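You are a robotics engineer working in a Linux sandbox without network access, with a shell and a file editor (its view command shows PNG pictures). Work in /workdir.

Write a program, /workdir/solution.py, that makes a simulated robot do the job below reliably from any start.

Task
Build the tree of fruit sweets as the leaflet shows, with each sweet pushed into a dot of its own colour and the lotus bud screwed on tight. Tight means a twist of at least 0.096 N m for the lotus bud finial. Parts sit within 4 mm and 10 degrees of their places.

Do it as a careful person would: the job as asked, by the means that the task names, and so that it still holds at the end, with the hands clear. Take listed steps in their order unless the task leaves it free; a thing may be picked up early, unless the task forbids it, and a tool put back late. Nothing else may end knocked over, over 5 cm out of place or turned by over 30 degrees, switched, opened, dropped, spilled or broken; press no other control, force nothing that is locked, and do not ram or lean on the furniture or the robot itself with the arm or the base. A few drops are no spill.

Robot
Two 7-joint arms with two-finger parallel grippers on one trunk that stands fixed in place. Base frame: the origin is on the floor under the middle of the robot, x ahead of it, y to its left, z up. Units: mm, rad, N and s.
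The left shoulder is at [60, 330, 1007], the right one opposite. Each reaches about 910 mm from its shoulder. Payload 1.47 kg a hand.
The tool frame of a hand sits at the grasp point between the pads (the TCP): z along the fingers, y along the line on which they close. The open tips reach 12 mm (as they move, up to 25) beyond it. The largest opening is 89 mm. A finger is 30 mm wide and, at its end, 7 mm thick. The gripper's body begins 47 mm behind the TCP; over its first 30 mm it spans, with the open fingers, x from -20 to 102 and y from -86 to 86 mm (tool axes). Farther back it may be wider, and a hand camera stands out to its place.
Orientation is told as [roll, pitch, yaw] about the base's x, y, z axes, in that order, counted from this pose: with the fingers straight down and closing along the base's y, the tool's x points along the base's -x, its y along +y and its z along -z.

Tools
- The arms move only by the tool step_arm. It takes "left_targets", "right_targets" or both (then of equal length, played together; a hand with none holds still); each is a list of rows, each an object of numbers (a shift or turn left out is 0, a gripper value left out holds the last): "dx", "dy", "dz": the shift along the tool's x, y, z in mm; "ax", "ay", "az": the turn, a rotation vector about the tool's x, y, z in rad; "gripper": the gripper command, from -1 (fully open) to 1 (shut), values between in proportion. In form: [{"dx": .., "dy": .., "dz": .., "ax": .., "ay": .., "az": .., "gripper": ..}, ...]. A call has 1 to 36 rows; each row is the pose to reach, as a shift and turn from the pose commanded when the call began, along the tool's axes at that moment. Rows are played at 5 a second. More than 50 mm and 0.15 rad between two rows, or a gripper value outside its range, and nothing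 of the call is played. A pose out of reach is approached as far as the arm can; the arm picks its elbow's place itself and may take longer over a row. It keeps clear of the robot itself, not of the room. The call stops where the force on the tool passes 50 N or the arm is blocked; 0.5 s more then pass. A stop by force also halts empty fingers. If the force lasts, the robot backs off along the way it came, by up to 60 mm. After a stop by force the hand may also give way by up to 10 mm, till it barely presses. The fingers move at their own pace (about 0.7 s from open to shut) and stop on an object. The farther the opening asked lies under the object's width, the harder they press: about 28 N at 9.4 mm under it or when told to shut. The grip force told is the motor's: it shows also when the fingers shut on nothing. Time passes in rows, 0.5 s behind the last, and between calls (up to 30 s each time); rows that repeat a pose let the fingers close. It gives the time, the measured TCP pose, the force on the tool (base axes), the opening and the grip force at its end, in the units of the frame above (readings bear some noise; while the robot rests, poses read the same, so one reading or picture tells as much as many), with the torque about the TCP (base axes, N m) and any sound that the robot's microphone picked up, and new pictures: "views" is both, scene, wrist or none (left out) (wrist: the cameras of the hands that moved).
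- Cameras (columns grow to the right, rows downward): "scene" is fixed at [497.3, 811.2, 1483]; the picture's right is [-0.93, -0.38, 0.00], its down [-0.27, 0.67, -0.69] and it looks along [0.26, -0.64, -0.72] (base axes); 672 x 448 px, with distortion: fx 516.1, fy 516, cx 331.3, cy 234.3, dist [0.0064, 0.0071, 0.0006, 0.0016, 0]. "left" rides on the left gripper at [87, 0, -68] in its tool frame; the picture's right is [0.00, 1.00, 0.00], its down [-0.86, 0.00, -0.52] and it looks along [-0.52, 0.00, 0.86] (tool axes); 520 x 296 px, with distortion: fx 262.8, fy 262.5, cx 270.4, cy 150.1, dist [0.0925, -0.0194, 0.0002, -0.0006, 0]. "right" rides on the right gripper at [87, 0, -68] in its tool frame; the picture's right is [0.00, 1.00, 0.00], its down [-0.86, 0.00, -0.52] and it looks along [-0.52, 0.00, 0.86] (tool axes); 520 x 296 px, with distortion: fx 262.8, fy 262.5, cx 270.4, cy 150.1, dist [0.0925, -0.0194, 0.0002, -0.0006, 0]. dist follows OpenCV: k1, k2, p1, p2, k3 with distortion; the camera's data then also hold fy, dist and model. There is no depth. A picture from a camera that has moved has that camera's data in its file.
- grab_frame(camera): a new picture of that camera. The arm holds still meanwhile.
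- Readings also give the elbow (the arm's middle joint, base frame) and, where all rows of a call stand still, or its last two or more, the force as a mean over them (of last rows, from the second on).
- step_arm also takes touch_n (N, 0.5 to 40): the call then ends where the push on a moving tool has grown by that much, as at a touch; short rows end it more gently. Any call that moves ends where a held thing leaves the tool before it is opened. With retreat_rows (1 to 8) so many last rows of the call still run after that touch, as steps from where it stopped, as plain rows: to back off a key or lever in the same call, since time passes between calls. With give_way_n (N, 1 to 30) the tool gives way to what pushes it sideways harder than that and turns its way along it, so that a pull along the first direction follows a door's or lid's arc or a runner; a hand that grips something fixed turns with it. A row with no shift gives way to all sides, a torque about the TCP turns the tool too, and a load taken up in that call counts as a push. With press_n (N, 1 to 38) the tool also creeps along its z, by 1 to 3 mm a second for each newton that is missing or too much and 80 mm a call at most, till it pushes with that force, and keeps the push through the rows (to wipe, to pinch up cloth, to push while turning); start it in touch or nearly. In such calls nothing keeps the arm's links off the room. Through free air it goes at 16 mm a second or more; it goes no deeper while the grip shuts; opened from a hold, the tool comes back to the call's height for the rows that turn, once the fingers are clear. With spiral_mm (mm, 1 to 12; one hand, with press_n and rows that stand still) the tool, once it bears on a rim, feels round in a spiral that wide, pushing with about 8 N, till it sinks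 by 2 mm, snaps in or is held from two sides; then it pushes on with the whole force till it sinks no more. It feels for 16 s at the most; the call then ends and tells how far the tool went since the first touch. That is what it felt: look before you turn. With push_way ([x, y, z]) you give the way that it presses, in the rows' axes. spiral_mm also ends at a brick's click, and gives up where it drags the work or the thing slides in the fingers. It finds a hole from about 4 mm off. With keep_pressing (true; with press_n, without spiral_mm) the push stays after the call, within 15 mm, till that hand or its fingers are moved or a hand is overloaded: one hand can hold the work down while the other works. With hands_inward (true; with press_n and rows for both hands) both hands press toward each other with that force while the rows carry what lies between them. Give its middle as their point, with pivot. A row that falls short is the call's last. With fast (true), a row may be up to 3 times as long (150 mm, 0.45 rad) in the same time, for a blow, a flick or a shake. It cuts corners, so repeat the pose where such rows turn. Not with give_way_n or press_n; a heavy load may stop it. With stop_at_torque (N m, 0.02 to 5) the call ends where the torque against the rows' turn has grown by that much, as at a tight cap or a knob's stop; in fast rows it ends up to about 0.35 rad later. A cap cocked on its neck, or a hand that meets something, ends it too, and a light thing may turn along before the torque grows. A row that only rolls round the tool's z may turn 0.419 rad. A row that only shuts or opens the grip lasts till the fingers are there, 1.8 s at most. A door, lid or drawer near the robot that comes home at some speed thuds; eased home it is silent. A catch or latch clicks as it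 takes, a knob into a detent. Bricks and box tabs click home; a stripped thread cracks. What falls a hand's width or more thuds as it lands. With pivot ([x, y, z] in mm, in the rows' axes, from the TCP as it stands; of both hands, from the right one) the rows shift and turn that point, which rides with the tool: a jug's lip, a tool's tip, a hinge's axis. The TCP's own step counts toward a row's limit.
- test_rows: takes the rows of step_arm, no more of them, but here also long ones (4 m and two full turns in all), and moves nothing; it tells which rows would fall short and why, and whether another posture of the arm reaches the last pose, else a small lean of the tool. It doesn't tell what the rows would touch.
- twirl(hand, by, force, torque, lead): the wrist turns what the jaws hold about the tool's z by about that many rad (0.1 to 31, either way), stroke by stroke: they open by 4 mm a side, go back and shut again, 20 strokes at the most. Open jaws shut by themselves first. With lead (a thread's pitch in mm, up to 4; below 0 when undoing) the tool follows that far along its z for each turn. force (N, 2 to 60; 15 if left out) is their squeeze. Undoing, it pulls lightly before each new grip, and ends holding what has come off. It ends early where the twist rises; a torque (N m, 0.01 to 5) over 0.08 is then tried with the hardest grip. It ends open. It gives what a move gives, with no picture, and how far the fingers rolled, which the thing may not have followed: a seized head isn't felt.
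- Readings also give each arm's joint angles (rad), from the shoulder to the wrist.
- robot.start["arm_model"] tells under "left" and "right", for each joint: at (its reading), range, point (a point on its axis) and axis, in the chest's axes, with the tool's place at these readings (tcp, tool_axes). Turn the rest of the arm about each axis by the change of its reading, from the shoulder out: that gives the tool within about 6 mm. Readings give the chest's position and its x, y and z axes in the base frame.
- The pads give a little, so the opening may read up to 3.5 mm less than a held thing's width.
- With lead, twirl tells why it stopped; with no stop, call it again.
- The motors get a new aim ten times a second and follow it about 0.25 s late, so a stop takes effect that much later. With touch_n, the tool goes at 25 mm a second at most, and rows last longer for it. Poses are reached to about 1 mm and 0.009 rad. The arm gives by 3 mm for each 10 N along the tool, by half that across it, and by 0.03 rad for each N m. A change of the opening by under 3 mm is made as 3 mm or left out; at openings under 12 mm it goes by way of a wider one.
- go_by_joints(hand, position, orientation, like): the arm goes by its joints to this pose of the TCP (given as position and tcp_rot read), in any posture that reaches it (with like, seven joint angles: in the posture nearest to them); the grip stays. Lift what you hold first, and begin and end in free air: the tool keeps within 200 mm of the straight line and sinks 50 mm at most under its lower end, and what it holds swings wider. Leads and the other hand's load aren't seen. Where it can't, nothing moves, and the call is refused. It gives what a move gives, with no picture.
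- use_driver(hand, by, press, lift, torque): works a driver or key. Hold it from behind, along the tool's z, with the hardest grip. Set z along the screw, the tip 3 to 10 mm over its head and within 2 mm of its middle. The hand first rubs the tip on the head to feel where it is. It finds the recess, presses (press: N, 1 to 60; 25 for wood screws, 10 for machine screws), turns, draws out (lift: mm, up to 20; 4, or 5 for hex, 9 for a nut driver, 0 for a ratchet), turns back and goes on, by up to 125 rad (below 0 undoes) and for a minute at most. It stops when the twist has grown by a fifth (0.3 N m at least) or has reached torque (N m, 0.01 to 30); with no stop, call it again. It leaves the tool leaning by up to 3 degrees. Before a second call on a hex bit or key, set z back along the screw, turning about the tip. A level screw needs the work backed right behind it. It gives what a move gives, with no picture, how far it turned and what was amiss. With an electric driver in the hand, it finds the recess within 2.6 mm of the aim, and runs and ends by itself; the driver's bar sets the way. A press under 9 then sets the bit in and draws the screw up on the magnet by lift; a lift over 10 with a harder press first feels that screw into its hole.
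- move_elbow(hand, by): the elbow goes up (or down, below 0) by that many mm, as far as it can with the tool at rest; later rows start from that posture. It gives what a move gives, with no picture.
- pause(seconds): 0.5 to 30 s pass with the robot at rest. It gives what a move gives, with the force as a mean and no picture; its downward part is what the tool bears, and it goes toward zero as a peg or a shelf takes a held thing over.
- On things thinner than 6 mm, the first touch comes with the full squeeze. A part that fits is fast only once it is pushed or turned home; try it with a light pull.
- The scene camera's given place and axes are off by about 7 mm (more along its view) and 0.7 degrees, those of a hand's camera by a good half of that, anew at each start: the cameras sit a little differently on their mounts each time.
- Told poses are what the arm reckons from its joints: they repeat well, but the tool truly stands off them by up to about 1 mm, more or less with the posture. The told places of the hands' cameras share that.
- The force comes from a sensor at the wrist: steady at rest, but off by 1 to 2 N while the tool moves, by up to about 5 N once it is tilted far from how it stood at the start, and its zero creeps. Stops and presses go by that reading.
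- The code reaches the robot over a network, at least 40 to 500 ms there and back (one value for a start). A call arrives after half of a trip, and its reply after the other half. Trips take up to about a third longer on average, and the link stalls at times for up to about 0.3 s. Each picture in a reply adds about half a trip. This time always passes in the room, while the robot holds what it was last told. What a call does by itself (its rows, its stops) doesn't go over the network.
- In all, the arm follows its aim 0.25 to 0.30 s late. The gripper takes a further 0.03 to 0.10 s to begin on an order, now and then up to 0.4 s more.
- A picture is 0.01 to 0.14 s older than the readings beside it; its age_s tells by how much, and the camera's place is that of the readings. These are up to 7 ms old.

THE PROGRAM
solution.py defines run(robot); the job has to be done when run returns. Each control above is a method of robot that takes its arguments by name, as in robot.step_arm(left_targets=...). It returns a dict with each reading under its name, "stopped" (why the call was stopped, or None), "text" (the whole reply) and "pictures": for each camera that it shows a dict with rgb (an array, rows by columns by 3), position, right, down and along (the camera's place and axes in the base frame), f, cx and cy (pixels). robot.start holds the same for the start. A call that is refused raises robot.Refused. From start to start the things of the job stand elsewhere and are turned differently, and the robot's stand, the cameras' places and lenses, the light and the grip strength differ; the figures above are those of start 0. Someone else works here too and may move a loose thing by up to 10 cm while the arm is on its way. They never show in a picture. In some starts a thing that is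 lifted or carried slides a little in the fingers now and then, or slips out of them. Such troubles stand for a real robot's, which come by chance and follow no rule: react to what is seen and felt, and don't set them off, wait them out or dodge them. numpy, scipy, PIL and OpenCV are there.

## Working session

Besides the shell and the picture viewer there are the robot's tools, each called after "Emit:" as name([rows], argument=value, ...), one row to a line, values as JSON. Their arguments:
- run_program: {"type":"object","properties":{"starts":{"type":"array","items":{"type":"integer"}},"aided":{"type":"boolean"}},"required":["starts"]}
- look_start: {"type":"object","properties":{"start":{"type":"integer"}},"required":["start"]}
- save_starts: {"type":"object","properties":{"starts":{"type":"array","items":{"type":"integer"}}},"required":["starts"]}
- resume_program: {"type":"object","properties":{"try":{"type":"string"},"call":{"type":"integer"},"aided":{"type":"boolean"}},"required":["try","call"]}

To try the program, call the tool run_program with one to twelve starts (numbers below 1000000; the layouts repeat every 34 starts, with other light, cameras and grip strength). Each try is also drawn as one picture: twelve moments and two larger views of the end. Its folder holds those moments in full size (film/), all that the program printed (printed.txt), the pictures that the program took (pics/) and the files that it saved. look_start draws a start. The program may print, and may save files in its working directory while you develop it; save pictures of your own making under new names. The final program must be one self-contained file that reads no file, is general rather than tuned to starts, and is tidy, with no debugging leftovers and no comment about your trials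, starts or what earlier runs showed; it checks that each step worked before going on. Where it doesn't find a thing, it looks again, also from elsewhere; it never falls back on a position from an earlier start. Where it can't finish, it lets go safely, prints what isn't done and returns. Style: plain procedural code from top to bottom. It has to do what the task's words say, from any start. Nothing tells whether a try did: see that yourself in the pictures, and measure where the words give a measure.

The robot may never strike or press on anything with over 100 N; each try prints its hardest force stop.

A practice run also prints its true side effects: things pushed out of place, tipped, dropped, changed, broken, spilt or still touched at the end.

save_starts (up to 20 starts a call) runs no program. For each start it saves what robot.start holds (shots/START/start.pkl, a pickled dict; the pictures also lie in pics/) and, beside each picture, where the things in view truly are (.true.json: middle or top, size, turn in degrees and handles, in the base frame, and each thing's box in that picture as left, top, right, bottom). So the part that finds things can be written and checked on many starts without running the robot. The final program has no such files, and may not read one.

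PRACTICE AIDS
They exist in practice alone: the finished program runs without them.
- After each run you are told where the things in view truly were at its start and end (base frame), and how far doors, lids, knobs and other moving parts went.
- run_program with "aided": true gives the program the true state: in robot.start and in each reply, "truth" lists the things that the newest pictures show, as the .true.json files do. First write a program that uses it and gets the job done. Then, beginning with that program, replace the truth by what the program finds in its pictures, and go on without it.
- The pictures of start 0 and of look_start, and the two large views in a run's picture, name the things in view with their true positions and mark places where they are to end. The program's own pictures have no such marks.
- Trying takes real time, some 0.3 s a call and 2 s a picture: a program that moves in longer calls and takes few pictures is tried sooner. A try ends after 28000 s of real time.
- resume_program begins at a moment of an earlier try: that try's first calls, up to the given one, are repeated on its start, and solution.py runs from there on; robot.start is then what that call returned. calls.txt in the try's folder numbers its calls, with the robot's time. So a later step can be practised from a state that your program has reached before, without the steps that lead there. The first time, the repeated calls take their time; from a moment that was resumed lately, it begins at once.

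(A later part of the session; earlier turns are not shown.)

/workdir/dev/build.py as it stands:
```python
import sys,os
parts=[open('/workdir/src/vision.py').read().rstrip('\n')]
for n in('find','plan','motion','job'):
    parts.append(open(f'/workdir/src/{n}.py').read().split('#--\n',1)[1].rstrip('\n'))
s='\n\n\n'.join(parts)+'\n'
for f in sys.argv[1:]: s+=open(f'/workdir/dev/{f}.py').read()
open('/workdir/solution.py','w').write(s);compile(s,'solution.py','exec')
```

```bash
cd /workdir && python dev/build.py && cp solution.py dev/final2.py && ls runs/027_start460/ && sed -n 430,640p runs/027_start460/dev.txt | cut -c1-210
```

```text
calls.txt
dev.txt
film
film.png
fits.pkl
log.pkl
pics
printed.txt
solution.py
  #285 668.5 l 9 [594.5 223.  958. ] [  0.1  25.6 168.6] F [-0.2, -0.3, -0.2] T 0.02 w 88.9 0.1  
  #286 look left
  #287 672.3 l 12 [628.4 225.9 960.5] [   0.1    5.9 -116.9] F [-0.4, -0.1, -0.5] T -0.02 w 88.9 0.1  
  #288 look left
  #289 678.1 l 21 [625.1 205.4 960.8] [ 0.1  5.7 94.2] F [-0.6, -0.1, -0.3] T 0.01 w 88.9 0.0  
  #290 look left
  #291 681.9 l 11 [598.2 135.7 958.1] [  0.1  26.1 160. ] F [-0.2, -0.2, 0.0] T 0.02 w 88.9 0.1  
  #292 look left
  #293 685.8 l 12 [631.9 134.2 961.3] [   0.     5.7 -125.4] F [-0.4, -0.5, -0.4] T 0.0 w 88.9 0.2  
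  #294 look left
  #295 691.7 l 22 [624.1 114.8 960.5] [ 0.1  5.6 85.7] F [-0.3, -0.2, -0.5] T 0.0 w 88.9 0.0  
  #296 look left
  = recovered purple
  #297 696.0 l 12 [672.2 -55.9 830.8] [  0.    9.2 130.6] F [-0.5, -0.3, -0.4] T 0.02 w 36.0 0.0  
  #298 look left
> measured_in block real 1683
  = True [621.5 -95.3 720. ] -4.7 err [-0.3 -0.2]
  #299 698.3 l 3 [669.5 -55.9 809.5] [ -0.1   9.2 130.6] F [-0.4, -0.3, -0.5] T 0.01 w 36.0 0.1  
  #300 701.0 l 9 [669.8 -56.2 771.2] [ -0.1   9.2 130.6] F [-0.6, -0.1, -0.2] T 0.01 w 36.0 0.0 touch 
  #301 702.4 l 1 [669.7 -56.2 771.4] [ -0.1   9.2 130.6] F [-0.7, -0.1, 0.0] T 0.02 w 24.1 25.9  
> plant ('medium tier', 1) real 1694
  #302 704.1 l 4 [670.4 -55.7 791.3] [ -0.1   9.2 130.6] F [-0.5, 0.0, -0.5] T 0.0 w 24.1 26.0  
  #303 709.7 l 23 [648.2  79.7 919.9] [  0.2   9.  136.7] F [-0.5, -0.1, -0.4] T 0.01 w 24.1 26.2  
  #304 714.4 l 19 [625.3 216.  936.2] [  0.1   9.  143.1] F [-0.5, -0.3, -0.5] T 0.01 w 24.1 26.1  
  #305 look left [mangosteen sweet [624.0, 217.0, 912.0] yaw -82.0 tilt 0 foot 893.0]
> measured_in medium tier real 1725
  = True [650.6 171.5 832. ] 31.0 err [-0.4 -0.5] -0.0 foot 832.0
> settle real 1725
  #306 716.5 l 3 [624.9 215.7 910.3] [  0.    9.1 142.6] F [-0.6, -0.2, -0.3] T 0.01 w 24.1 26.1  
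  #307 721.7 l 23 [624.8 216.5 874.8] [  0.    9.1 142.6] F [-0.5, -0.3, 0.5] T 0.01 w 24.1 25.8 touch stopped in row 21 (left hand): the force on the tool changed by as much as was asked; the 
  = settle True purple left tilt 9
  #308 723.0 l 1 [624.4 215.3 874.9] [  0.    9.1 142.6] F [-0.5, -0.1, -0.3] T 0.02 w 36.0 0.1  
  #309 724.8 l 4 [624.6 216.  934.5] [ -0.1   9.2 143. ] F [-0.5, -0.2, -0.6] T 0.01 w 36.0 0.1  
  #310 look left
  = planted True purple
  #311 729.5 l 13 [673.5 -11.6 830.9] [  0.2   4.6 150.9] F [-0.6, -0.1, -0.4] T 0.0 w 36.0 0.0  
  #312 look left
> measured_in block real 1764
  = True [621.1 -95.3 720. ] -4.7 err [-0.8 -0.2]
  #313 731.7 l 3 [672.6 -12.  808.5] [  0.2   4.6 150.9] F [-0.7, -0.1, -0.3] T 0.01 w 36.0 0.2  
  #314 734.4 l 9 [672.8 -11.9 770.8] [  0.2   4.6 150.9] F [-0.7, 0.0, -0.3] T 0.0 w 36.0 0.1 touch 
  #315 735.8 l 1 [672.9 -11.7 770.7] [  0.    4.6 150.9] F [-0.5, -0.1, -0.4] T 0.0 w 22.3 26.0  
> plant ('medium tier', 4) real 1774
  #316 737.5 l 4 [673.  -11.8 790.8] [  0.    4.6 150.9] F [-0.5, -0.3, -0.6] T 0.01 w 22.3 25.9  
  #317 743.1 l 23 [676.1  79.8 918.3] [ -0.3   4.5 152.3] F [-0.6, -0.2, -0.3] T 0.0 w 22.3 25.4  
  #318 746.1 l 10 [677.9 125.9 935.2] [  0.    4.7 153.2] F [-0.5, -0.1, -0.7] T 0.01 w 22.3 26.0  
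  #319 look left [orange sweet [677.0, 127.0, 912.0] yaw -94.0 tilt 1 foot 893.0]
> measured_in medium tier real 1802
  = True [650.7 171.3 832. ] 31.9 err [-0.3 -0.7] -0.1 foot 832.0
> settle real 1802
  #320 748.2 l 3 [678.8 126.6 909.3] [  0.    4.7 153.2] F [-0.4, -0.3, -0.5] T 0.0 w 22.3 26.2  
  #321 753.6 l 23 [679.7 126.4 873.5] [  0.    4.6 153.2] F [-0.7, -0.1, 1.5] T 0.02 w 22.3 25.8 touch stopped in row 22 (left hand): the force on the tool changed by as much as was asked; the 
  = settle True orange left tilt 5
  #322 754.9 l 1 [678.8 126.6 873.8] [  0.    4.6 153.2] F [-0.5, -0.4, 0.8] T 0.01 w 34.9 0.1  
  #323 756.6 l 4 [679.3 126.2 933.1] [  0.    4.6 153.2] F [-0.3, -0.3, -0.4] T 0.0 w 34.9 0.1  
  #324 look left
  = planted True orange
  #325 762.3 l 15 [ 615.2 -185.5  832.5] [ -0.1  18.4 137.3] F [-0.4, -0.1, -0.1] T 0.03 w 34.9 0.0  
  #326 look left
> measured_in block real 1851
  = True [622.8 -95.2 720. ] -5.6 err [ 0.7 -0.1]
  #327 764.4 l 3 [ 615.3 -183.7  810.6] [ -0.2  18.4 137.3] F [-0.4, -0.1, 0.0] T 0.01 w 34.9 0.1  
  #328 767.1 l 9 [ 615.6 -184.3  772.7] [ -0.2  18.3 137.3] F [-0.5, -0.3, -0.1] T 0.03 w 34.9 0.0 touch 
  #329 768.4 l 1 [ 615.6 -184.2  773.1] [ -0.2  18.4 136.8] F [-0.9, 0.1, 0.6] T 0.03 w 22.3 25.7  
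> plant ('medium tier', 2) real 1860
  #330 770.2 l 4 [ 615.  -184.9  792.5] [  0.3  18.4 136.9] F [-0.6, -0.3, -0.4] T 0.02 w 22.3 25.9  
  #331 775.9 l 23 [607.3  14.9 867.8] [  0.   18.2 151.9] F [-0.5, -0.1, -0.3] T 0.01 w 22.3 26.3  
  #332 780.9 l 20 [600.2 169.6 937.7] [  0.1  18.4 163.3] F [-0.4, 0.1, -0.1] T 0.01 w 22.3 25.2  
  #333 look left [orange sweet [598.0, 170.0, 911.0] yaw -68.0 tilt 0 foot 893.0]
> measured_in medium tier real 1890
  = True [650.8 171.5 832. ] 33.6 err [ 0.8 -0.5] -0.4 foot 832.0
> settle real 1890
  #334 783.1 l 3 [600.1 167.9 911.1] [  0.1  18.4 163.4] F [-0.6, 0.0, -0.5] T 0.0 w 22.3 25.6  
  #335 788.4 l 23 [599.6 166.8 873.9] [  0.1  18.4 163.3] F [-0.7, 0.0, 1.4] T 0.02 w 22.3 26.1 touch stopped in row 22 (left hand): the force on the tool changed by as much as was asked; the 
  = settle True orange left tilt 18
  #336 791.0 l 1 [599.6 167.7 873.8] [  0.1  18.4 163.3] F [-1.2, -0.7, 1.1] T 0.04 w 34.9 0.0  
  #337 792.7 l 4 [599.8 167.7 933. ] [  0.1  18.4 163.3] F [-0.7, -0.1, -0.1] T 0.01 w 34.9 0.1  
  #338 look left
  = planted True orange
> stack_tier small tier real 1936
  #339 798.9 l 22 [614.3 298.1 835.8] [ -0.1   0.3 -88.7] F [-0.6, 0.0, -0.3] T 0.0 w 46.8 0.0  
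  #340 look left
> measured_in small tier real 1947
  = True [613.4 296.1 720. ] -61.9 err [ 16.4 -29.9] -59.9 foot 720.0
  #341 801.0 l 3 [613.5 296.5 813.7] [ -0.1   0.3 -88.8] F [-0.6, -0.3, -0.2] T -0.01 w 46.8 0.1  
  #342 804.2 l 11 [613.8 296.5 765.6] [ -0.1   0.3 -88.7] F [-0.6, -0.4, -0.3] T 0.0 w 46.8 0.0 touch 
  #343 805.8 l 1 [613.9 296.4 765.8] [  0.    0.3 -88.7] F [-0.6, -0.2, -0.1] T 0.0 w 0.0 20.6  
  #344 807.4 l 1 [613.9 296.4 765.8] [  0.    0.3 -88.7] F [-0.7, -0.3, -0.2] T 0.0 w 46.8 0.0  
  #345 809.1 l 4 [613.4 296.3 836.5] [  0.1  -0.2 -88.8] F [-0.5, -0.5, -0.4] T 0.0 w 46.8 0.1  
  #346 810.6 l 2 [613.4 296.3 836.2] [  0.1  -0.2 -88.7] F [-0.6, -0.3, -0.5] T 0.0 w 46.8 0.1  
  #347 look left
> measured_in small tier real 1967
  = True [613.2 296.  720. ] -61.9 err [ 16.2 -30. ] -59.9 foot 720.0
  #348 812.7 l 3 [613.  295.9 813.2] [  0.2   0.3 -89.3] F [-0.6, -0.4, -0.4] T 0.0 w 46.8 0.1  
  #349 815.9 l 11 [612.9 296.  766.2] [ -0.1  -0.2 -88.7] F [-0.5, -0.3, -0.3] T 0.0 w 46.8 0.1 touch 
  #350 817.4 l 1 [612.9 295.9 765.3] [ -0.1  -0.2 -88.7] F [-0.6, -0.4, -0.3] T 0.0 w 0.0 21.4  
  #351 819.0 l 1 [612.9 295.9 765.4] [ -0.1  -0.2 -88.7] F [-0.7, -0.4, -0.2] T 0.0 w 47.2 0.0  
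  #352 820.7 l 4 [613.5 296.2 835.8] [  0.   -0.2 -88.7] F [-0.7, -0.6, -0.4] T -0.01 w 47.2 0.2  
  #353 822.2 l 2 [613.4 296.1 835.4] [  0.1   0.3 -89.2] F [-0.7, -0.3, -0.2] T -0.01 w 47.2 0.1  
  #354 look left
> measured_in small tier real 1988
  = True [613.1 295.9 720. ] -61.9 err [ 16.1 -30.1] -59.9 foot 720.0
  #355 824.3 l 3 [612.5 295.6 814. ] [ -0.2  -0.2 -89.2] F [-0.6, -0.3, -0.2] T 0.0 w 47.2 0.1  
  #356 827.5 l 11 [613.2 295.9 765.8] [  0.    0.3 -88.7] F [-0.7, -0.5, -0.2] T 0.0 w 47.2 0.1 touch 
  #357 829.0 l 1 [613.2 295.8 765.9] [  0.    0.3 -88.7] F [-0.7, -0.5, -0.2] T 0.0 w 0.0 18.9  
  #358 830.6 l 1 [613.2 295.8 765.9] [  0.    0.3 -88.7] F [-0.6, -0.5, -0.1] T 0.0 w 47.2 0.1  
  #359 832.4 l 4 [613.1 295.6 836.1] [  0.    0.3 -88.7] F [-0.6, -0.4, -0.2] T -0.01 w 47.2 0.1  
  #360 833.9 l 2 [612.9 295.7 835.8] [ -0.2  -0.2 -89.2] F [-0.5, -0.5, 0.0] T -0.01 w 47.2 0.0  
  #361 look left
> measured_in small tier real 2010
  = True [613.1 295.8 720. ] -61.9 err [ 16.1 -30.2] -59.9 foot 720.0
  #362 836.1 l 3 [613.2 295.9 813.6] [ -0.2  -0.2 -89.2] F [-0.7, -0.7, -0.3] T -0.01 w 47.2 0.0  
  #363 839.2 l 11 [612.8 296.3 766.2] [  0.    0.3 -88.7] F [-0.7, -0.4, -0.3] T 0.0 w 47.2 0.0 touch 
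  #364 840.7 l 1 [612.8 296.3 765.7] [  0.    0.2 -88.7] F [-0.7, -0.5, -0.1] T 0.0 w 0.0 21.2  
  #365 842.3 l 1 [612.9 296.3 765.9] [  0.    0.2 -88.8] F [-0.8, -0.4, 0.0] T 0.01 w 47.2 0.1  
  #366 844.0 l 4 [613.1 295.8 836.5] [  0.    0.2 -88.8] F [-0.6, -0.2, 0.1] T 0.0 w 47.2 0.1  
  #367 845.6 l 2 [613.1 295.9 836.2] [  0.    0.3 -88.8] F [-0.5, -0.2, 0.0] T 0.0 w 47.2 0.0  
  #368 look left
> measured_in small tier real 2031
  = True [613.  296.1 720. ] -61.9 err [ 16.  -29.9] -59.9 foot 720.0
  #369 847.7 l 3 [612.8 296.6 813. ] [  0.3  -0.4 -89.2] F [-0.7, -0.8, 0.2] T 0.0 w 47.2 0.0  
  #370 850.8 l 11 [613.4 296.2 765.9] [ -0.1  -0.2 -89.2] F [-0.7, -0.6, 0.1] T 0.0 w 47.2 0.1 touch 
  #371 852.4 l 1 [613.4 296.1 766.1] [ -0.1  -0.2 -89.2] F [-0.6, -0.4, 0.0] T 0.0 w 0.0 21.3  
  #372 854.0 l 1 [613.4 296.2 766.1] [ -0.1  -0.2 -89.2] F [-0.6, -0.4, 0.0] T 0.0 w 46.8 0.0  
  #373 855.7 l 4 [612.9 295.8 835.4] [ -0.1  -0.2 -89.2] F [-0.8, -0.3, 0.0] T 0.0 w 46.8 0.1  
  #374 857.3 l 2 [612.8 295.7 835.5] [  0.1   0.3 -88.8] F [-0.5, -0.6, 0.1] T 0.0 w 46.8 0.0  
  #375 look left
> measured_in small tier real 2050
  = True [613.  296.1 720. ] -61.9 err [ 16.  -29.9] -59.9 foot 720.0
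  #376 859.4 l 3 [613.3 296.3 813.8] [  0.1   0.3 -88.7] F [-0.7, -0.6, 0.1] T 0.01 w 46.8 0.1  
  #377 862.5 l 11 [613.  295.8 765.9] [ -0.1  -0.2 -89.2] F [-0.5, -0.5, 0.0] T 0.0 w 46.8 0.0 touch 
  #378 864.2 l 1 [613.1 295.8 766.1] [ -0.1  -0.2 -89.2] F [-0.5, -0.4, 0.0] T 0.0 w 0.0 19.1  
  #379 865.7 l 1 [613.1 295.8 766.1] [ -0.1  -0.2 -89.2] F [-0.5, -0.3, 0.0] T 0.0 w 47.2 0.0  
  #380 867.4 l 4 [612.6 296.4 836.5] [  0.1  -0.2 -89.2] F [-0.6, -0.2, -0.1] T -0.01 w 47.2 0.1  
Not done: the small tier does not go onto its peg. Missing from the tree: small tier, the tightened bud and 3 sweets.
  #381 870.9 l 12 [ 459.2  529.9 1046.8] [  0.1  -0.2 -89.1] F [-0.6, -0.5, -0.3] T -0.01 w 47.2 0.0  
  #382 873.4 l 0 [ 460.5  529.8 1046.9] [   0.    -0.1 -153.4] F [-0.7, -0.3, -0.2] T 0.0 w 47.2 0.0  
real 2075 calls 382
```

```bash
cd /workdir && grep -n -A1 "small tier" runs/027_start460/dev.txt | cut -c1-200 | head -50; cat src/vision.py; cat dev/lp.py
```

```text
509:> stack_tier small tier real 1936
510-  #339 798.9 l 22 [614.3 298.1 835.8] [ -0.1   0.3 -88.7] F [-0.6, 0.0, -0.3] T 0.0 w 46.8 0.0  
--
512:> measured_in small tier real 1947
513-  = True [613.4 296.1 720. ] -61.9 err [ 16.4 -29.9] -59.9 foot 720.0
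--
521:> measured_in small tier real 1967
522-  = True [613.2 296.  720. ] -61.9 err [ 16.2 -30. ] -59.9 foot 720.0
--
530:> measured_in small tier real 1988
531-  = True [613.1 295.9 720. ] -61.9 err [ 16.1 -30.1] -59.9 foot 720.0
--
539:> measured_in small tier real 2010
540-  = True [613.1 295.8 720. ] -61.9 err [ 16.1 -30.2] -59.9 foot 720.0
--
548:> measured_in small tier real 2031
549-  = True [613.  296.1 720. ] -61.9 err [ 16.  -29.9] -59.9 foot 720.0
--
557:> measured_in small tier real 2050
558-  = True [613.  296.1 720. ] -61.9 err [ 16.  -29.9] -59.9 foot 720.0
--
564:Not done: the small tier does not go onto its peg. Missing from the tree: small tier, the tightened bud and 3 sweets.
565-  #381 870.9 l 12 [ 459.2  529.9 1046.8] [  0.1  -0.2 -89.1] F [-0.6, -0.5, -0.3] T -0.01 w 47.2 0.0  
"""Builds the tree of fruit sweets in the leaflet's order: pedestal, three tiers each with its sweets, lotus bud.

Things are found by their colours and measured by their outlines with the hand cameras. Everything is lowered home by
feel and checked before the next step; what slips is looked for and stood up again. Units are mm, rad and N.
"""
import contextlib
import functools
import itertools
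from types import SimpleNamespace

import cv2
import numpy as np
from scipy.optimize import least_squares
from scipy.spatial.transform import Rotation


# ---- Cameras and colours

TABLE = 720.0
UP = np.array([0.0, 0.0, 1.0])
THIRD = 2 * np.pi / 3
HUES = {'purple': (-85, -8), 'pink': (-85, -1), 'red': (-1, 19), 'orange': (19, 38), 'yellow': (38, 62),
        'green': (66, 135)}
TINTS = {'purple': (0.55, 0.18, 0.53), 'pink': (1.7, 0.85, 1.15), 'red': (1.2, 0.2, 0.05), 'orange': (1.5, 0.85, 0.1),
         'yellow': (1.5, 1.2, 0.1), 'green': (0.43, 0.74, 0.12), 'grey': (1.0, 1.0, 1.0)}


def wrap(angle, period=2 * np.pi):
    return (angle + period / 2) % period - period / 2


def distance(a, b):
    return np.linalg.norm(np.asarray(a)[..., :2] - np.asarray(b)[..., :2], axis=-1)


def heading_vector(angle):
    return np.stack([np.cos(angle), np.sin(angle), np.zeros_like(angle)], -1)


def ring(radius, height=0.0, count=48, phase=0.0):
    return radius * heading_vector(phase + np.arange(count) * 2 * np.pi / count) + height * UP


def lathe(profile, count=48):
    return np.vstack([ring(radius, height, count, height) for height, radius in profile])


def camera(picture, mount):
    u, _, v = np.linalg.svd(np.array([picture['right'], picture['down'], picture['along']], float).T)
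    axes = u @ v
    return SimpleNamespace(picture=picture, origin=np.array(picture['position']) + axes @ mount[:3],
                           axes=axes @ Rotation.from_rotvec(mount[3:]).as_matrix())


def project(view, points):
    """Pixels of points in the base frame; what lies behind or far beside the camera lands outside the picture."""
    picture = view.picture
    local = (np.asarray(points, float) - view.origin) @ view.axes
    depth = np.maximum(local[..., 2], 1e-3)
    x, y = np.clip(local[..., 0] / depth, -1.5, 1.5), np.clip(local[..., 1] / depth, -1.5, 1.5)
    k1, k2, p1, p2, k3 = picture['dist']
    r2 = np.minimum(x * x + y * y, 2.0)
    gain = 1 + r2 * (k1 + r2 * (k2 + r2 * k3))
    return np.stack([picture['f'] * (x * gain + 2 * p1 * x * y + p2 * (r2 + 2 * x * x)) + picture['cx'],
                     picture['fy'] * (y * gain + 2 * p2 * x * y + p1 * (r2 + 2 * y * y)) + picture['cy']], -1)


def well_in_view(view, point, margin=25):
    rows, columns = view.picture['rgb'].shape[:2]
    column, row = project(view, point)
    return margin < column < columns - margin and margin < row < rows - margin


def sample(image, pixels, outside=0.0):
    return cv2.remap(image, pixels.astype(np.float32), None, cv2.INTER_LINEAR, borderValue=(outside,) * 3)


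def table_grid(step, height=TABLE):
    return np.stack(np.meshgrid(np.arange(480, 980, step), np.arange(-520, 780, step), [height], indexing='ij'), -1)[:, :, 0]


def table_white(picture):
    """The colour of the bare grey table in this camera, however dark or bright its pictures are."""
    colours = sample(picture['rgb'], project(camera(picture, np.zeros(6)), table_grid(10)[5:40])).reshape(-1, 3)
    dullest = colours.min(1)
    return np.median(colours[(dullest > 0.65 * colours.max(1)) & (dullest > 0.45 * np.percentile(dullest[dullest > 0], 70))], 0)


def make_view(picture, mount, white):
    view = camera(picture, mount)
    levels = np.float32(picture['rgb'] / white)
    unclipped = np.where(picture['rgb'] > 250, np.float32(1.12 * 255 / white.min()), levels)
    view.rgb = cv2.GaussianBlur(levels, (0, 0), 0.7)
    hue, saturation, value = cv2.split(cv2.cvtColor(cv2.GaussianBlur(unclipped, (0, 0), 0.7), cv2.COLOR_RGB2HSV))
    hue = (hue + 120) % 360 - 120
    chroma = value * saturation
    vivid = (saturation > 0.3) & (chroma > 0.13)
    masks = {name: vivid & (hue >= low) & (hue < high) for name, (low, high) in HUES.items()}
    dusky = value < np.where(hue < -42, 1.25, 0.45 - 0.012 * hue)
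    masks['purple'] &= dusky
    masks['pink'] &= ~dusky
    filled = cv2.morphologyEx(value, cv2.MORPH_CLOSE, np.ones((13, 13), np.uint8))
    masks['hole'] = cv2.dilate(np.uint8((value < 0.7 * filled) & (filled > 0.8)), np.ones((7, 7), np.uint8))
    masks['grey'] = (saturation < 0.3) & (value > 0.4)
    masks['fruit'] = vivid & ~masks['green']
    masks['gold'] = vivid & (hue > 30) & (hue < 62)
    masks['lit'] = (hue < 19) | (hue > 66) | (chroma > 0.3)
    masks['pale'] = saturation < 0.76
    masks['wood'] = masks['pale'] & (saturation > 0.3) & (hue > 22) & (hue < 56)
    view.masks = {name: mask.astype(np.float32) for name, mask in masks.items()}
    return view


def contrast(inside, outside):
    """Channel weights that tell two colours apart whatever gloss or grey is added to them."""
    weights = np.subtract(TINTS[inside], TINTS[outside])
    weights -= weights.mean()
    return weights / (weights @ weights)


def outline_shift(view, cloud, weights, span, rough=0.4):
    """How far (pixels) the outline of a convex body lies from that of the cloud; None if it is not clearly seen."""
    field = view.rgb @ np.float32(weights)
    normals = ring(1, count=40)[:, :2]
    pixels = project(view, cloud)
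    rim = pixels[(pixels @ normals.T).argmax(0)]
    design = np.c_[normals, np.ones(len(normals))]
    scale = view.picture['f'] / max((cloud.mean(0) - view.origin) @ view.axes[:, 2], 30)
    shift, tolerance = np.zeros(2), 0.5 + rough * scale
    for reach in (span * scale + 2, span * scale / 2 + 2, 1.5 * scale + 2):
        steps = np.arange(-reach, reach, 0.5)
        profiles = sample(field, rim[:, None] + shift + steps[:, None] * normals[:, None], np.nan)
        fall = np.nan_to_num(profiles[:, :-3] - profiles[:, 3:])
        peak = fall.max(1)
        near = abs(np.arange(fall.shape[1]) - fall.argmax(1)[:, None]) < 6
        share = np.maximum(fall - 0.5 * peak[:, None], 0) * near + 1e-9
        offsets = share @ (steps[:-3] + 0.75) / share.sum(1)
        strong = (peak > max(0.05, 0.25 * np.percentile(peak, 75))) & np.isfinite(profiles).all(1)
        if strong.mean() < 0.6:
            return None
        fit = np.zeros(3)
        for width in (reach, reach / 2, reach / 4 + 0.3, tolerance, tolerance):
            trust = strong / (1 + ((offsets - design @ fit) / width) ** 2) ** 2
            fit = np.linalg.solve(design.T * trust @ design + np.diag([1e-3, 1e-3, 1]), design.T * trust @ offsets)
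        shift += fit[:2]
    agree = strong & (abs(offsets - design @ fit) < tolerance)
    return shift if agree.mean() > 0.62 and abs(fit[2]) < 0.8 + 1.2 * scale else None
# usage: lp.py out scale cols run:i,j,k ...
import pickle,sys,numpy as np,cv2
out,scale,cols=sys.argv[1],float(sys.argv[2]),int(sys.argv[3]); ims=[]
for a in sys.argv[4:]:
    run,idx=a.split(':'); L=pickle.load(open(f'/workdir/runs/{run}/log.pkl','rb'))
    for i in map(int,idx.split(',')):
        for c,p in L[i][2]['pictures'].items():
            im=cv2.resize(p['rgb'][...,::-1],None,fx=scale*520/p['rgb'].shape[1],fy=scale*296/p['rgb'].shape[0],interpolation=cv2.INTER_CUBIC).copy()
            cv2.putText(im,f'{run} {i} {c}',(3,12),0,0.42,(0,255,255),1); ims.append(im)
while len(ims)%cols: ims.append(ims[0]*0)
cv2.imwrite(out,np.vstack([np.hstack(ims[k:k+cols]) for k in range(0,len(ims),cols)]))
```

```bash
cd /workdir && cat src/find.py
```

```text
from vision import *
#--
# ---- The things of the job, and finding them in a view

PLATE_HEIGHT, PLATE_RADIUS = 52.0, 67.0
DISC, POST, PEG, DOT = 15.0, 60.0, 13.0, 14.0
TIERS = {
    'large tier': SimpleNamespace(radius=100, post=20, ring=82, phase=0, dots=('yellow', 'red') * 3),
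    'medium tier': SimpleNamespace(radius=70, post=20, ring=52.5, phase=np.pi / 6, dots=('orange', 'purple') * 3),
    'small tier': SimpleNamespace(radius=50, post=12.5, ring=34, phase=0, dots=('pink',) * 3)}
SWEETS = {
    'red': SimpleNamespace(name='chilli', waist=10, profile=((8, 8.1), (13, 8), (21, 7), (31, 4.5), (39, 1.5))),
    'yellow': SimpleNamespace(name='mango', waist=13, profile=((0, 4), (3, 7.5), (8, 9.8), (13, 10.5), (19, 9.8), (27, 6.5), (33, 1))),
    'orange': SimpleNamespace(name='orange', waist=11, profile=((0, 4), (2, 7.5), (6, 10.8), (11, 12), (16, 10.8), (20, 7.5), (22.5, 3))),
    'purple': SimpleNamespace(name='mangosteen', waist=11.5, profile=((0, 4), (2, 7.7), (6, 11), (11.5, 12.3), (17, 11), (21, 7.5))),
    'pink': SimpleNamespace(name='rose apple', waist=8, profile=((0, 6), (2, 9.3), (7, 10.8), (14, 9.8), (23, 6.8), (28, 2.5)))}
BUD = ((0, 12), (12, 12), (22, 14.3), (35, 9.5), (48, 0.3))
RESTING_LEANS = {'red': (0, 91), 'yellow': (0, 88, 106), 'orange': (0, 62, 90, 134), 'purple': (0, 62, 90, 134, 180),
                 'pink': (0, 93, 106), 'bud': (0, 86)}
PEDESTAL = ((1, 66.3), (PLATE_HEIGHT, 64.3))
GOLD_ON_GREY = (1.4, 0.0, -0.85)
SEEMS_HIGHER = {'purple': 3.5, 'red': -2.7}  # On the pale block a glossy flank and a thin tip lose their colour.
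BLOCK_TOP, PITCH, PIN, CALYX = 22.0, 44.0, 14.0, 3.3
HOLES = np.array([(PITCH * i, PITCH * j, BLOCK_TOP) for i in (-1, 0, 1) for j in (-2, -1, 0, 1, 2)])


def place(points, pose):
    """Points of a thing in the base frame; a pose is x, y, z of its foot and its turn about the vertical."""
    return points @ Rotation.from_rotvec(pose[3] * UP).as_matrix().T + pose[:3]


def dots_of(name):
    tier = TIERS[name]
    return ring(tier.ring, DISC, len(tier.dots), tier.phase)


def position_of(job, spot):
    """Where a sweet stands in a hole of the block or on a dot of a tier."""
    name, index = spot
    return place((HOLES if name == 'block' else dots_of(name))[index], job.things[name])


def radius_of(kind):
    if kind in SWEETS:
        return max(radius for _, radius in SWEETS[kind].profile)
    return TIERS[kind].radius if kind in TIERS else PLATE_RADIUS if kind == 'pedestal' else 14.3


def solids(job, without=(), overhang=False):
    """The table and everything on it as upright cylinders: x, y, radius, top and, if overhangs count, bottom."""
    found = [(0, 0, 2000, TABLE, 0)]
    for name, pose in job.things.items():
        if name in without:
            continue
        if name == 'block':
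            found += [(x, y, 31, z, 0) for x, y, z in place(HOLES, pose)]
            continue
        if name in TIERS:
            shape = ((radius_of(name), DISC), (TIERS[name].post, POST), (11, POST + PEG))
        elif name == 'pedestal':
            shape = ((radius_of(name), PLATE_HEIGHT), (11, PLATE_HEIGHT + PEG))
        else:
            shape = ((radius_of(name), 35), (8, 48))
        found += [(*pose[:2], radius, pose[2] + height, pose[2]) for radius, height in shape]
    for spot, colour in job.sweets.items():
        if spot not in without:
            x, y, z = position_of(job, spot)
            found += [(x, y, radius_of(colour), z + 20, z), (x, y, 7, z + SWEETS[colour].profile[-1][0] + 2, z)]
    return np.array(found) * [1, 1, 1, 1, overhang]


def best_match(view, pattern, height, turns, allowed=None, step=3.0):
    """Score and pose at which a pattern, a list of colours with points at one height, agrees best with a view."""
    grid = table_grid(step, height)
    rows, columns = grid.shape[:2]
    maps = [np.pad(sample(view.masks[colour], project(view, grid + points[0, 2] * UP)), 50)
            for colour, points in pattern]
    best = (0.0, None)
    for turn in turns:
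        score = 1.0 if allowed is None else allowed(grid)
        for seen, (_, points) in zip(maps, pattern):
            cells = 50 + np.round(place(points, np.array([0, 0, 0, turn]))[:, :2] / step).astype(int)
            score = score * (0.02 + sum(seen[i:i + rows, j:j + columns] for i, j in cells) / len(cells))
        score = cv2.GaussianBlur(score ** (1 / len(pattern)), (0, 0), 1.0)
        i, j = np.unravel_index(score.argmax(), score.shape)
        if score[i, j] > best[0]:
            best = (score[i, j], np.array([*grid[i, j], turn]))
    return best


def pattern_of(job, name):
    """The colours by which a thing is known, and the turns that have to be tried."""
    if name in TIERS:
        tier, count = TIERS[name], len(TIERS[name].dots)
        marks = [(colour, np.vstack([dot + ring(9, count=4) for dot, its in zip(dots_of(name), tier.dots) if its == colour]))
                 for colour in dict.fromkeys(tier.dots)]
        leaf = ring(tier.ring + 6, DISC, count, tier.phase + np.pi / count)
        return marks + [('green', leaf)], np.arange(-THIRD / 2, THIRD / 2, 6 / tier.ring)
    if name == 'pedestal':
        return [('gold', ring(60, PLATE_HEIGHT, 16)), ('gold', ring(35, PLATE_HEIGHT, 8)), ('gold', ring(60, 0, 16)),
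                ('grey', ring(73, PLATE_HEIGHT, 16))], [0.0]
    if name == 'bud':
        return [('gold', ring(5, z, 4)) for z in (8, 22, 34)] + [('grey', ring(32, 22, 12))] * 2, [0.0]
    gaps = np.array([(PITCH * i, PITCH * j, BLOCK_TOP) for i in (-0.5, 0.5) for j in (-1.5, -0.5, 0.5, 1.5)])
    if not job.sweets:
        return [('fruit', (HOLES[:, None] + ring(5, 11, 3)).reshape(-1, 3)), ('grey', gaps)], np.arange(-1.57, 1.57, 0.06)
    kinds = np.array([job.sweets.get(('block', index), 'hole') for index in range(len(HOLES))])
    marks = [(kind, (HOLES[kinds == kind, None] + (ring(0, 0, 1) if kind == 'hole' else ring(5, 11, 3))).reshape(-1, 3)) for kind in set(kinds)]
    return marks + [('grey', gaps)], np.arange(0, 2 * np.pi, 0.05)


def marks_of(job, name):
    """The outlines by which a thing is measured: a point of it, the body round that point, its contrast and roughness."""
    if name in TIERS:
        return [(dot, np.vstack([ring(DOT)] + [lathe(SWEETS[colour].profile)] * ((name, index) in job.sweets)), contrast(colour, 'green'), 0.4)
                for index, (dot, colour) in enumerate(zip(dots_of(name), TIERS[name].dots))]
    if name == 'block':
        return [(HOLES[index], lathe(SWEETS[colour].profile) + SEEMS_HIGHER.get(colour, 0) * UP, contrast(colour, 'grey'), 0.5)
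                for (owner, index), colour in job.sweets.items() if owner == 'block']
    if name == 'pedestal':
        return [(PLATE_HEIGHT * UP, lathe(PEDESTAL) - PLATE_HEIGHT * UP, GOLD_ON_GREY, 1.1)]
    return [(22 * UP, lathe(BUD) - 22 * UP, GOLD_ON_GREY, 0.7)]


def sightings(job, view, name, pose, span):
    """Points of a thing with the pixels at which they are seen."""
    seen = []
    for point, body, weights, rough in marks_of(job, name):
        shift = outline_shift(view, body + place(point, pose), weights, span, rough)
        if shift is not None:
            seen.append((point, project(view, place(point, pose)) + shift))
    return seen


def measure(job, view, name, pose):
    """The exact pose of a thing that stands near this pose, and whether enough of the marks in view agree on it."""
    for span in (5, 2.5):
        seen = sightings(job, view, name, pose, span)
        if not seen:
            return pose, False
        points, pixels = map(np.array, zip(*seen))
        changed = lambda change: pose + [change[0], change[1], 0, change[2] / 100]
        fit = least_squares(lambda change: np.r_[(project(view, place(points, changed(change))) - pixels).ravel(),
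                                                 change * [0.02, 0.02, 0.3]], np.zeros(3), loss='soft_l1', f_scale=0.5)
        pose, agreed = changed(fit.x), (np.hypot(*fit.fun[:-3].reshape(-1, 2).T) < 2.5).sum()
    in_view = sum(well_in_view(view, place(point, pose)) for point, *_ in marks_of(job, name))
    return pose, agreed >= (2 if name in TIERS else max(1, 0.45 * in_view)) and (name != 'block' or colours_agree(job, view, pose))


def peg_turn(view, pose):
    """The turn of the pedestal's three-sided peg, from the edges between its bright top and its dark sides."""
    brightness = np.log(view.rgb.sum(-1) + 0.1)
    along = np.linspace(-6.5, 6.5, 12)
    shifts = np.array([(x, y, 0) for x in np.arange(-2.5, 2.6, 0.5) for y in np.arange(-2.5, 2.6, 0.5)])
    top = pose[:3] + (PLATE_HEIGHT + PEG) * UP + shifts[:, None]
    steps = []
    for turn in np.radians(np.arange(360)):
        edge = top + along[:, None] * heading_vector(turn + np.pi / 2)
        inner, outer = (sample(brightness, project(view, edge - depth * heading_vector(turn))) for depth in (3.7, 5.6))
        steps.append(np.sort(inner - outer)[:, :9].mean(1))
    score = np.reshape(steps, (3, 120, -1)).sum(0).max(1)
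    return wrap(np.radians(score.argmax()), THIRD), score.max()


def sweet_colours(view, pose):
    """For each hole of the block, how much of each colour stands in it."""
    pixels = project(view, place(HOLES, pose)[:, None] + np.vstack([ring(radius, 11, 12) for radius in (3, 6, 9)]))
    return np.stack([sample(view.masks[colour], pixels).mean(1) for colour in SWEETS], 1)


def colours_agree(job, view, pose):
    """Whether most sweets in view show their own colours, as they would not if the block stood one hole aside."""
    votes = sweet_colours(view, pose)
    right = [list(SWEETS)[votes[index].argmax()] == colour
             for (name, index), colour in job.sweets.items() if name == 'block' and votes[index].max() > 0.1]
    return sum(right) > 0.6 * len(right)


def painted(view, shapes):
    """A picture of convex bodies, each given as its height, its value and points of it, painted from the table up."""
    canvas = np.zeros(view.rgb.shape[:2], np.float32)
    for _, value, cloud in sorted(shapes, key=lambda shape: shape[0]):
        cv2.fillConvexPoly(canvas, cv2.convexHull(project(view, cloud).round().astype(np.int32)), value)
    return canvas


def accounted_for(job, view, colour):
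    """The pixels in which things whose places are known may show a colour or one like it; gold is like the warm ones."""
    shapes, gold = [], []
    for name, pose in job.things.items():
        if name in TIERS:
            tier = TIERS[name]
            gold += [(pose[2], 1, pose[:3] + lathe(((0, tier.radius), (DISC, tier.radius)))),
                     (pose[2] + 3, 1, pose[:3] + lathe(((DISC, tier.post + 1), (POST, tier.post + 1), (POST + PEG, 9))))]
            shapes += [(pose[2] + 1, 0, pose[:3] + ring(tier.radius - 6, DISC))]
            shapes += [(pose[2] + 2, 1, place(dot + ring(DOT + 1), pose)) for dot in dots_of(name)]
        elif name != 'block':
            gold.append((pose[2], 1, pose[:3] + lathe(BUD if name == 'bud' else PEDESTAL)))
    for spot, its in job.sweets.items():
        foot = position_of(job, spot)
        shapes.append((foot[2], 1, foot + lathe(SWEETS[its].profile) * [1.15, 1.15, 1.05]))
    shown = painted(view, shapes if colour in ('pink', 'purple') else shapes + gold)
    return cv2.dilate(shown, np.ones((15, 15) if view.fixed else (5, 5), np.uint8)) > 0


def loose_pattern(kind):
    """The coloured points of a tier, the bud or a sweet in its own axes, and a point in the middle of its first colour."""
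    if kind in TIERS:
        tier, dots = TIERS[kind], dots_of(kind)
        marks = [(colour, np.vstack([dot + ring(DOT - 1, count=6) for dot, its in zip(dots, tier.dots) if its == colour]))
                 for colour in dict.fromkeys(tier.dots)]
        return marks + [('green', ring(tier.ring + 6, DISC, len(dots), tier.phase + np.pi / len(dots)))], dots[0]
    if kind == 'bud':
        return [('gold', lathe(BUD, 12))], 22 * UP
    return [(kind, lathe(SWEETS[kind].profile, 10)), ('wood', lathe([(-height, 0.8) for height in (3, 6, 9, 12)], 3))], SWEETS[kind].waist * UP


def patches(view, colour):
    """The pixels of a colour without tinted shadows; a pin is told from a body of like hue by its paleness."""
    shown = view.masks[colour] * view.masks['lit']
    if colour == 'wood':
        return cv2.morphologyEx(shown, cv2.MORPH_OPEN, np.ones((3, 3), np.uint8)) > 0
    body = cv2.morphologyEx(shown, cv2.MORPH_CLOSE, np.ones((5, 5), np.uint8))
    width = 7 if colour in ('yellow', 'orange') else 3
    return cv2.morphologyEx(body, cv2.MORPH_OPEN, cv2.getStructuringElement(cv2.MORPH_ELLIPSE, (width, width))) > 0


def stance(job, view, spot, colour):
    """1 if a sweet is seen standing in a hole; -1 if the dark hole is seen, or the sweet beside it or turned over; else 0.

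    From straight above, an orange's calyx cannot be told from the hole.
    """
    def shown(image, height, *radii):
        return sample(image, project(view, foot + np.vstack([ring(radius, height, 24) for radius in radii]))[None])

    foot, own, green = position_of(job, spot), view.masks[colour], view.masks['green']
    planted = SimpleNamespace(things=job.things, sweets={**job.sweets, spot: colour})
    beside = shown(np.float32(patches(view, colour) & ~accounted_for(planted, view, colour)), 9, 14, 18, 22).mean()
    calyx = colour not in ('orange', 'purple') or shown(green, 23, 1, 2.5, 4).mean() > 0.02
    if beside > 0.008 or (not calyx and shown(own, 23, 1, 2.5, 4).mean() > 0.7):
        return -1
    if colour == 'orange' and distance(view.origin, foot) < 0.25 * (view.origin[2] - foot[2]):
        return 0
    over, greenish, around = shown(own, 0, 1, 2.5).mean(), shown(green, 0, 1, 2.5).mean(), shown(own, 0, 8).mean()
    inner, outer = (np.median(shown(view.rgb, 0, *radii).max(-1)) for radii in ((1, 2.5), (8,)))
    if over > 0.6 or (over + greenish > 0.6 and around > 0.5 and inner > 0.8 * outer):
        return int(calyx)
    return -1 if around > 0.85 and inner < 0.65 * outer else 0


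def stray_map(job, view, kind):
    """How much of a loose thing's first colour lies round each pixel that no known thing accounts for."""
    colour = loose_pattern(kind)[0][0][0]
    return cv2.blur(np.float32(patches(view, colour) & ~accounted_for(job, view, colour)), (9, 9))


def gap_map(view, colour, undecided):
    """How far each pixel lies outside (above 0) or inside the patches of a colour; not a number where that says nothing."""
    shown = patches(view, colour)
    outside, inside = (cv2.distanceTransform(np.uint8(mask), cv2.DIST_L2, 3) for mask in (~shown, shown))
    return np.where(undecided(shown), np.nan, outside - inside + 0.8).astype(np.float32)


def resting_places(job, step):
    """Points just above every surface on which a small thing can lie."""
    cells = table_grid(step, 11.0).reshape(-1, 3)
    cells = cells[cells[:, 0] < job.layout[:, 0].max() + 130]
    return np.vstack([cells[distance(cells, solid) < solid[2]] + solid[3] * UP for solid in solids(job) if solid[2] > 19])


def turns_of(poses):
    return Rotation.from_rotvec(poses[:, 3:] * [1, 1, 0]) * Rotation.from_rotvec(poses[:, 3:] * UP)


def at_rest(job, kind, poses):
    """The nearest poses (a point of the thing, its lean as a rotation vector, its spin) in which a loose thing can stay."""
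    lean, (pattern, anchor) = np.linalg.norm(poses[:, 3:5], axis=1), loose_pattern(kind)
    if kind in TIERS:
        return np.c_[poses[:, :3], poses[:, 3:5] * np.minimum(1, 1.4 / (lean + 1e-9))[:, None], poses[:, 5]]
    leans, beds = np.radians(RESTING_LEANS[kind]), np.array([solid for solid in solids(job) if solid[2] > 19])
    body = np.vstack([points for _, points in pattern]) - anchor
    heights = [(body @ [np.sin(its), 0, -np.cos(its)]).max() + CALYX * (its > 3) if its else anchor[2] for its in leans]
    rest = abs(lean[:, None] - leans).argmin(1)
    tops = np.where(distance(poses[:, None], beds) < beds[:, 2], beds[:, 3], 0) + np.take(heights, rest)[:, None]
    height = np.take_along_axis(tops, abs(tops - poses[:, 2:3]).argmin(1)[:, None], 1)
    return np.c_[poses[:, :2], height, poses[:, 3:5] * (leans[rest] / (lean + 1e-9))[:, None], np.zeros(len(poses))]


def fit_loose(job, views, kind, near):
    """Score, foot point and turn of a thing that lies near a place, by keeping the best of many poses and varying them."""
    pattern, anchor = loose_pattern(kind)
    normals, random = ring(1, count=16)[:, :2], np.random.default_rng(0)
    covers = [painted(view, [(top, top, ring(radius + 1, top) + [x, y, 0]) for x, y, radius, top, _ in solids(job)[1:]]) for view in views]
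    gaps = [[gap_map(view, colour, lambda shown: patches(view, kind) & ~shown if colour == 'wood' else accounted_for(job, view, colour) & shown)
             for view in views] for colour, _ in pattern]

    def scores(poses, spread):
        shares = []
        for maps, (colour, points) in zip(gaps, pattern):
            cloud = (points - anchor) @ turns_of(poses).as_matrix().swapaxes(1, 2) + poses[:, None, :3]
            pixels = np.array([project(view, cloud) for view in views])
            misses = np.array([np.where(sample(cover, its) > cloud[..., 2] + 14, np.nan, sample(gap, its, np.nan))
                               for gap, cover, its in zip(maps, covers, pixels)])
            if kind in TIERS or colour == 'wood':
                misses = np.maximum(misses, 0)
            else:
                misses = np.take_along_axis(misses, (pixels @ normals.T).argmax(2), 2)
            share = (np.nan_to_num(1.1 / (1 + (misses / spread) ** 2)).mean((0, 2)) + 0.05) / (np.isfinite(misses).mean((0, 2)) + 0.25)
            shares.append(0.55 + 0.45 * share if colour == 'wood' else share)
        return np.prod(shares, 0) ** (1 / len(shares) if kind in TIERS else 1)

    places = resting_places(job, 5 if kind in TIERS else 2)
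    places = places[distance(places, near) < 25 + 1.6 * radius_of(kind)]
    weights = sum(sample(stray_map(job, view, kind), project(view, places)[None])[0] for view in views) ** 3.0 + 1e-4
    places = random.choice(places, 6000, p=weights / weights.sum()) + random.normal(0, 6, (6000, 3)) * [1, 1, 0]
    poses = np.c_[places, random.uniform(-2.4, 2.4, (6000, 3)) * [1, 1, 1.31]]
    if kind in TIERS:
        poses = poses * [1, 1, 1, 0.12, 0.12, 1]
    size = radius_of(kind) + 14
    for spread in np.geomspace(0.1 * size + 2, 0.4, 16):
        poses = at_rest(job, kind, poses)
        score = scores(poses, spread + 1.2)
        best = poses[score.argsort()[-50:]]
        poses = np.vstack([best, best.repeat(24, 0) + random.normal(0, spread, (1200, 6)) * [0.6, 0.6, 0.6, *[1 / size] * 3]])
    turn = turns_of(best)[-1]
    return score.max(), best[-1, :3] - turn.apply(anchor), turn
```

```bash
cd /workdir && head -60 runs/027_start460/dev.txt | cut -c1-200; python dev/lp.py /tmp/a.png 1.3 2 027_start460:340,347,0 2>&1 | tail -3
```

```text
> survey real 0
  #1 3.8 l 0 [ 459.8  530.3 1046.6] [   0.     0.  -153.3] F [-0.1, 0.1, -0.1] T 0.0 w 88.9 0.0  
  #2 7.6 r 0 [ 460.1 -530.4 1046.7] [  0.   -0.1 153.3] F [0.0, 0.0, 0.3] T 0.0 w 88.9 0.2  
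> locate large tier real 16
  #3 11.8 l 9 [777.5 441.9 921.5] [   0.    25.6 -170.9] F [0.0, -0.1, 0.1] T 0.0 w 88.9 0.1  
  #4 look left
> measured_in large tier real 25
  = True [789.1 426.2 720. ] -6.4 err [3.1 0.2] -0.4 foot 720.0
  located large tier [789.1 426.2 720.   -0.1]
> calibrate left real 25
  #5 17.3 l 20 [756.5 421.3 871. ] [ 0.   0.  49.9] F [0.2, 0.2, -0.1] T 0.0 w 88.9 0.1  
  #6 look left
  #7 21.1 l 11 [756.1 421.8 869.8] [  0.1   0.2 118.8] F [0.0, -0.2, 0.0] T 0.0 w 88.9 0.0  
  #8 look left
  #9 24.9 l 11 [756.4 421.9 869.7] [  -0.1    0.  -172.6] F [0.1, 0.1, -0.1] T 0.0 w 88.9 0.0  
  #10 look left
  #11 28.6 l 11 [756.5 422.3 870.3] [   0.     0.  -103.8] F [0.1, -0.1, -0.4] T 0.0 w 88.9 0.1  
  #12 look left
  mount [ 0.5  5.1 -8.1  7.1 -3.8 -2.5]
> stand_pedestal real 63
> approach_peg real 63
  #13 34.5 l 16 [717.  157.6 853. ] [ -0.1   0.2 149.9] F [0.2, 0.1, 0.1] T 0.0 w 38.2 0.1  
  #14 look left
> measured_in pedestal real 74
  = True [721.7 157.4 720. ] 0.0 err [ 0.7 -0.6] -33.0 foot 720.0
  #15 37.3 l 6 [721.7 156.9 853.1] [   0.     0.1 -178.8] F [0.0, 0.0, 0.0] T 0.0 w 38.2 0.1  
  #16 look left
> measured_in pedestal real 82
  = True [721.5 157.5 720. ] 31.0 err [ 0.5 -0.5] -2.0 foot 720.0
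  #17 39.5 l 2 [721.4 157.2 853.1] [   0.     0.1 -177.2] F [0.0, 0.1, -0.1] T 0.0 w 38.2 0.1  
  #18 41.0 l 3 [721.3 158.2 830.7] [   0.     0.1 -177.2] F [0.1, 0.0, -0.2] T 0.0 w 38.2 0.1  
  #19 43.6 l 8 [721.5 157.7 798.8] [   0.     0.1 -177.2] F [0.1, -0.1, -0.3] T 0.0 w 38.2 0.0 touch 
  #20 45.1 l 1 [721.4 155.5 799.1] [   0.1   -0.1 -177.1] F [0.2, -2.7, 0.0] T -0.01 w 17.3 26.1  
  #21 48.4 l 12 [640.4 169.  797.5] [  -0.1   -0.1 -177. ] F [3.7, -0.4, -0.2] T 0.0 w 17.3 25.7  
  #22 49.8 l 1 [639.7 167.9 800.6] [  -0.1   -0.1 -177. ] F [-0.1, 0.0, -0.2] T -0.01 w 38.2 0.0  
  #23 51.5 l 4 [640.1 168.  855.7] [  -0.1   -0.1 -176.9] F [0.2, 0.1, -0.2] T 0.0 w 38.2 0.1  
> approach_peg real 115
  #24 52.9 l 2 [640.  167.6 854.6] [  -0.1   -0.2 -176.9] F [0.2, 0.0, 0.0] T 0.0 w 38.2 0.0  
  #25 look left
> measured_in pedestal real 121
  = True [650.4 171.6 720. ] 33.0 err [ 0.4 -0.4] 0.0 foot 720.0
  #26 54.8 l 2 [650.7 171.9 853.6] [  -0.1   -0.1 -177. ] F [0.0, -0.2, -0.2] T 0.0 w 38.2 0.0  
  #27 look left
> measured_in pedestal real 125
  = True [650.4 171.9 720. ] 33.0 err [ 0.4 -0.1] 0.0 foot 720.0
  #28 56.9 l 2 [650.5 171.9 853.7] [  -0.1   -0.1 -177. ] F [0.0, 0.1, -0.2] T 0.0 w 38.2 0.1  
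> stack_tier large tier real 129
  #29 59.9 l 10 [788.6 425.8 836.2] [   0.1    9.3 -172.2] F [0.0, -0.1, -0.2] T 0.0 w 61.9 0.0  
  #30 look left
> measured_in large tier real 137
  = True [786.1 425.5 720. ] -6.3 err [ 0.1 -0.5] -0.3 foot 720.0
  #31 62.1 l 3 [788.5 425.5 814.7] [   0.1    9.3 -172.2] F [-0.1, -0.3, -0.2] T 0.0 w 61.9 0.0  
  #32 65.3 l 11 [788.5 425.8 766.9] [   0.1    9.3 -172.7] F [-0.2, 0.0, -0.1] T 0.0 w 61.9 0.1 touch 
  #33 67.4 l 1 [788.4 426.  767.1] [   0.     9.3 -172.7] F [0.1, -0.2, -0.1] T -0.02 w 39.6 25.9  
  #34 69.1 l 4 [788.4 426.  786.3] [   0.     9.1 -172.7] F [-0.2, 0.0, -3.1] T 0.0 w 39.6 25.9  
  #35 74.7 l 23 [713.3 198.3 863.2] [  0.1   9.4 133.8] F [-0.1, -0.2, -3.1] T 0.0 w 39.6 25.7  
  #36 77.2 l 7 [651.2 169.2 889.1] [  0.2   9.  106.6] F [-0.3, 0.0, -2.7] T 0.0 w 39.6 25.6  
> settle real 184
  #37 78.9 l 4 [651.6 169.2 851.9] [  0.    9.3 107. ] F [-0.2, 0.0, -3.2] T 0.01 w 39.6 26.2  
  #38 84.1 l 22 [651.6 169.8 819. ] [  0.    9.2 107. ] F [-0.7, 0.5, -2.0] T 0.0 w 39.6 25.7 touch stopped in row 22 (left hand): the force on the tool changed by as much as was asked; the 
```

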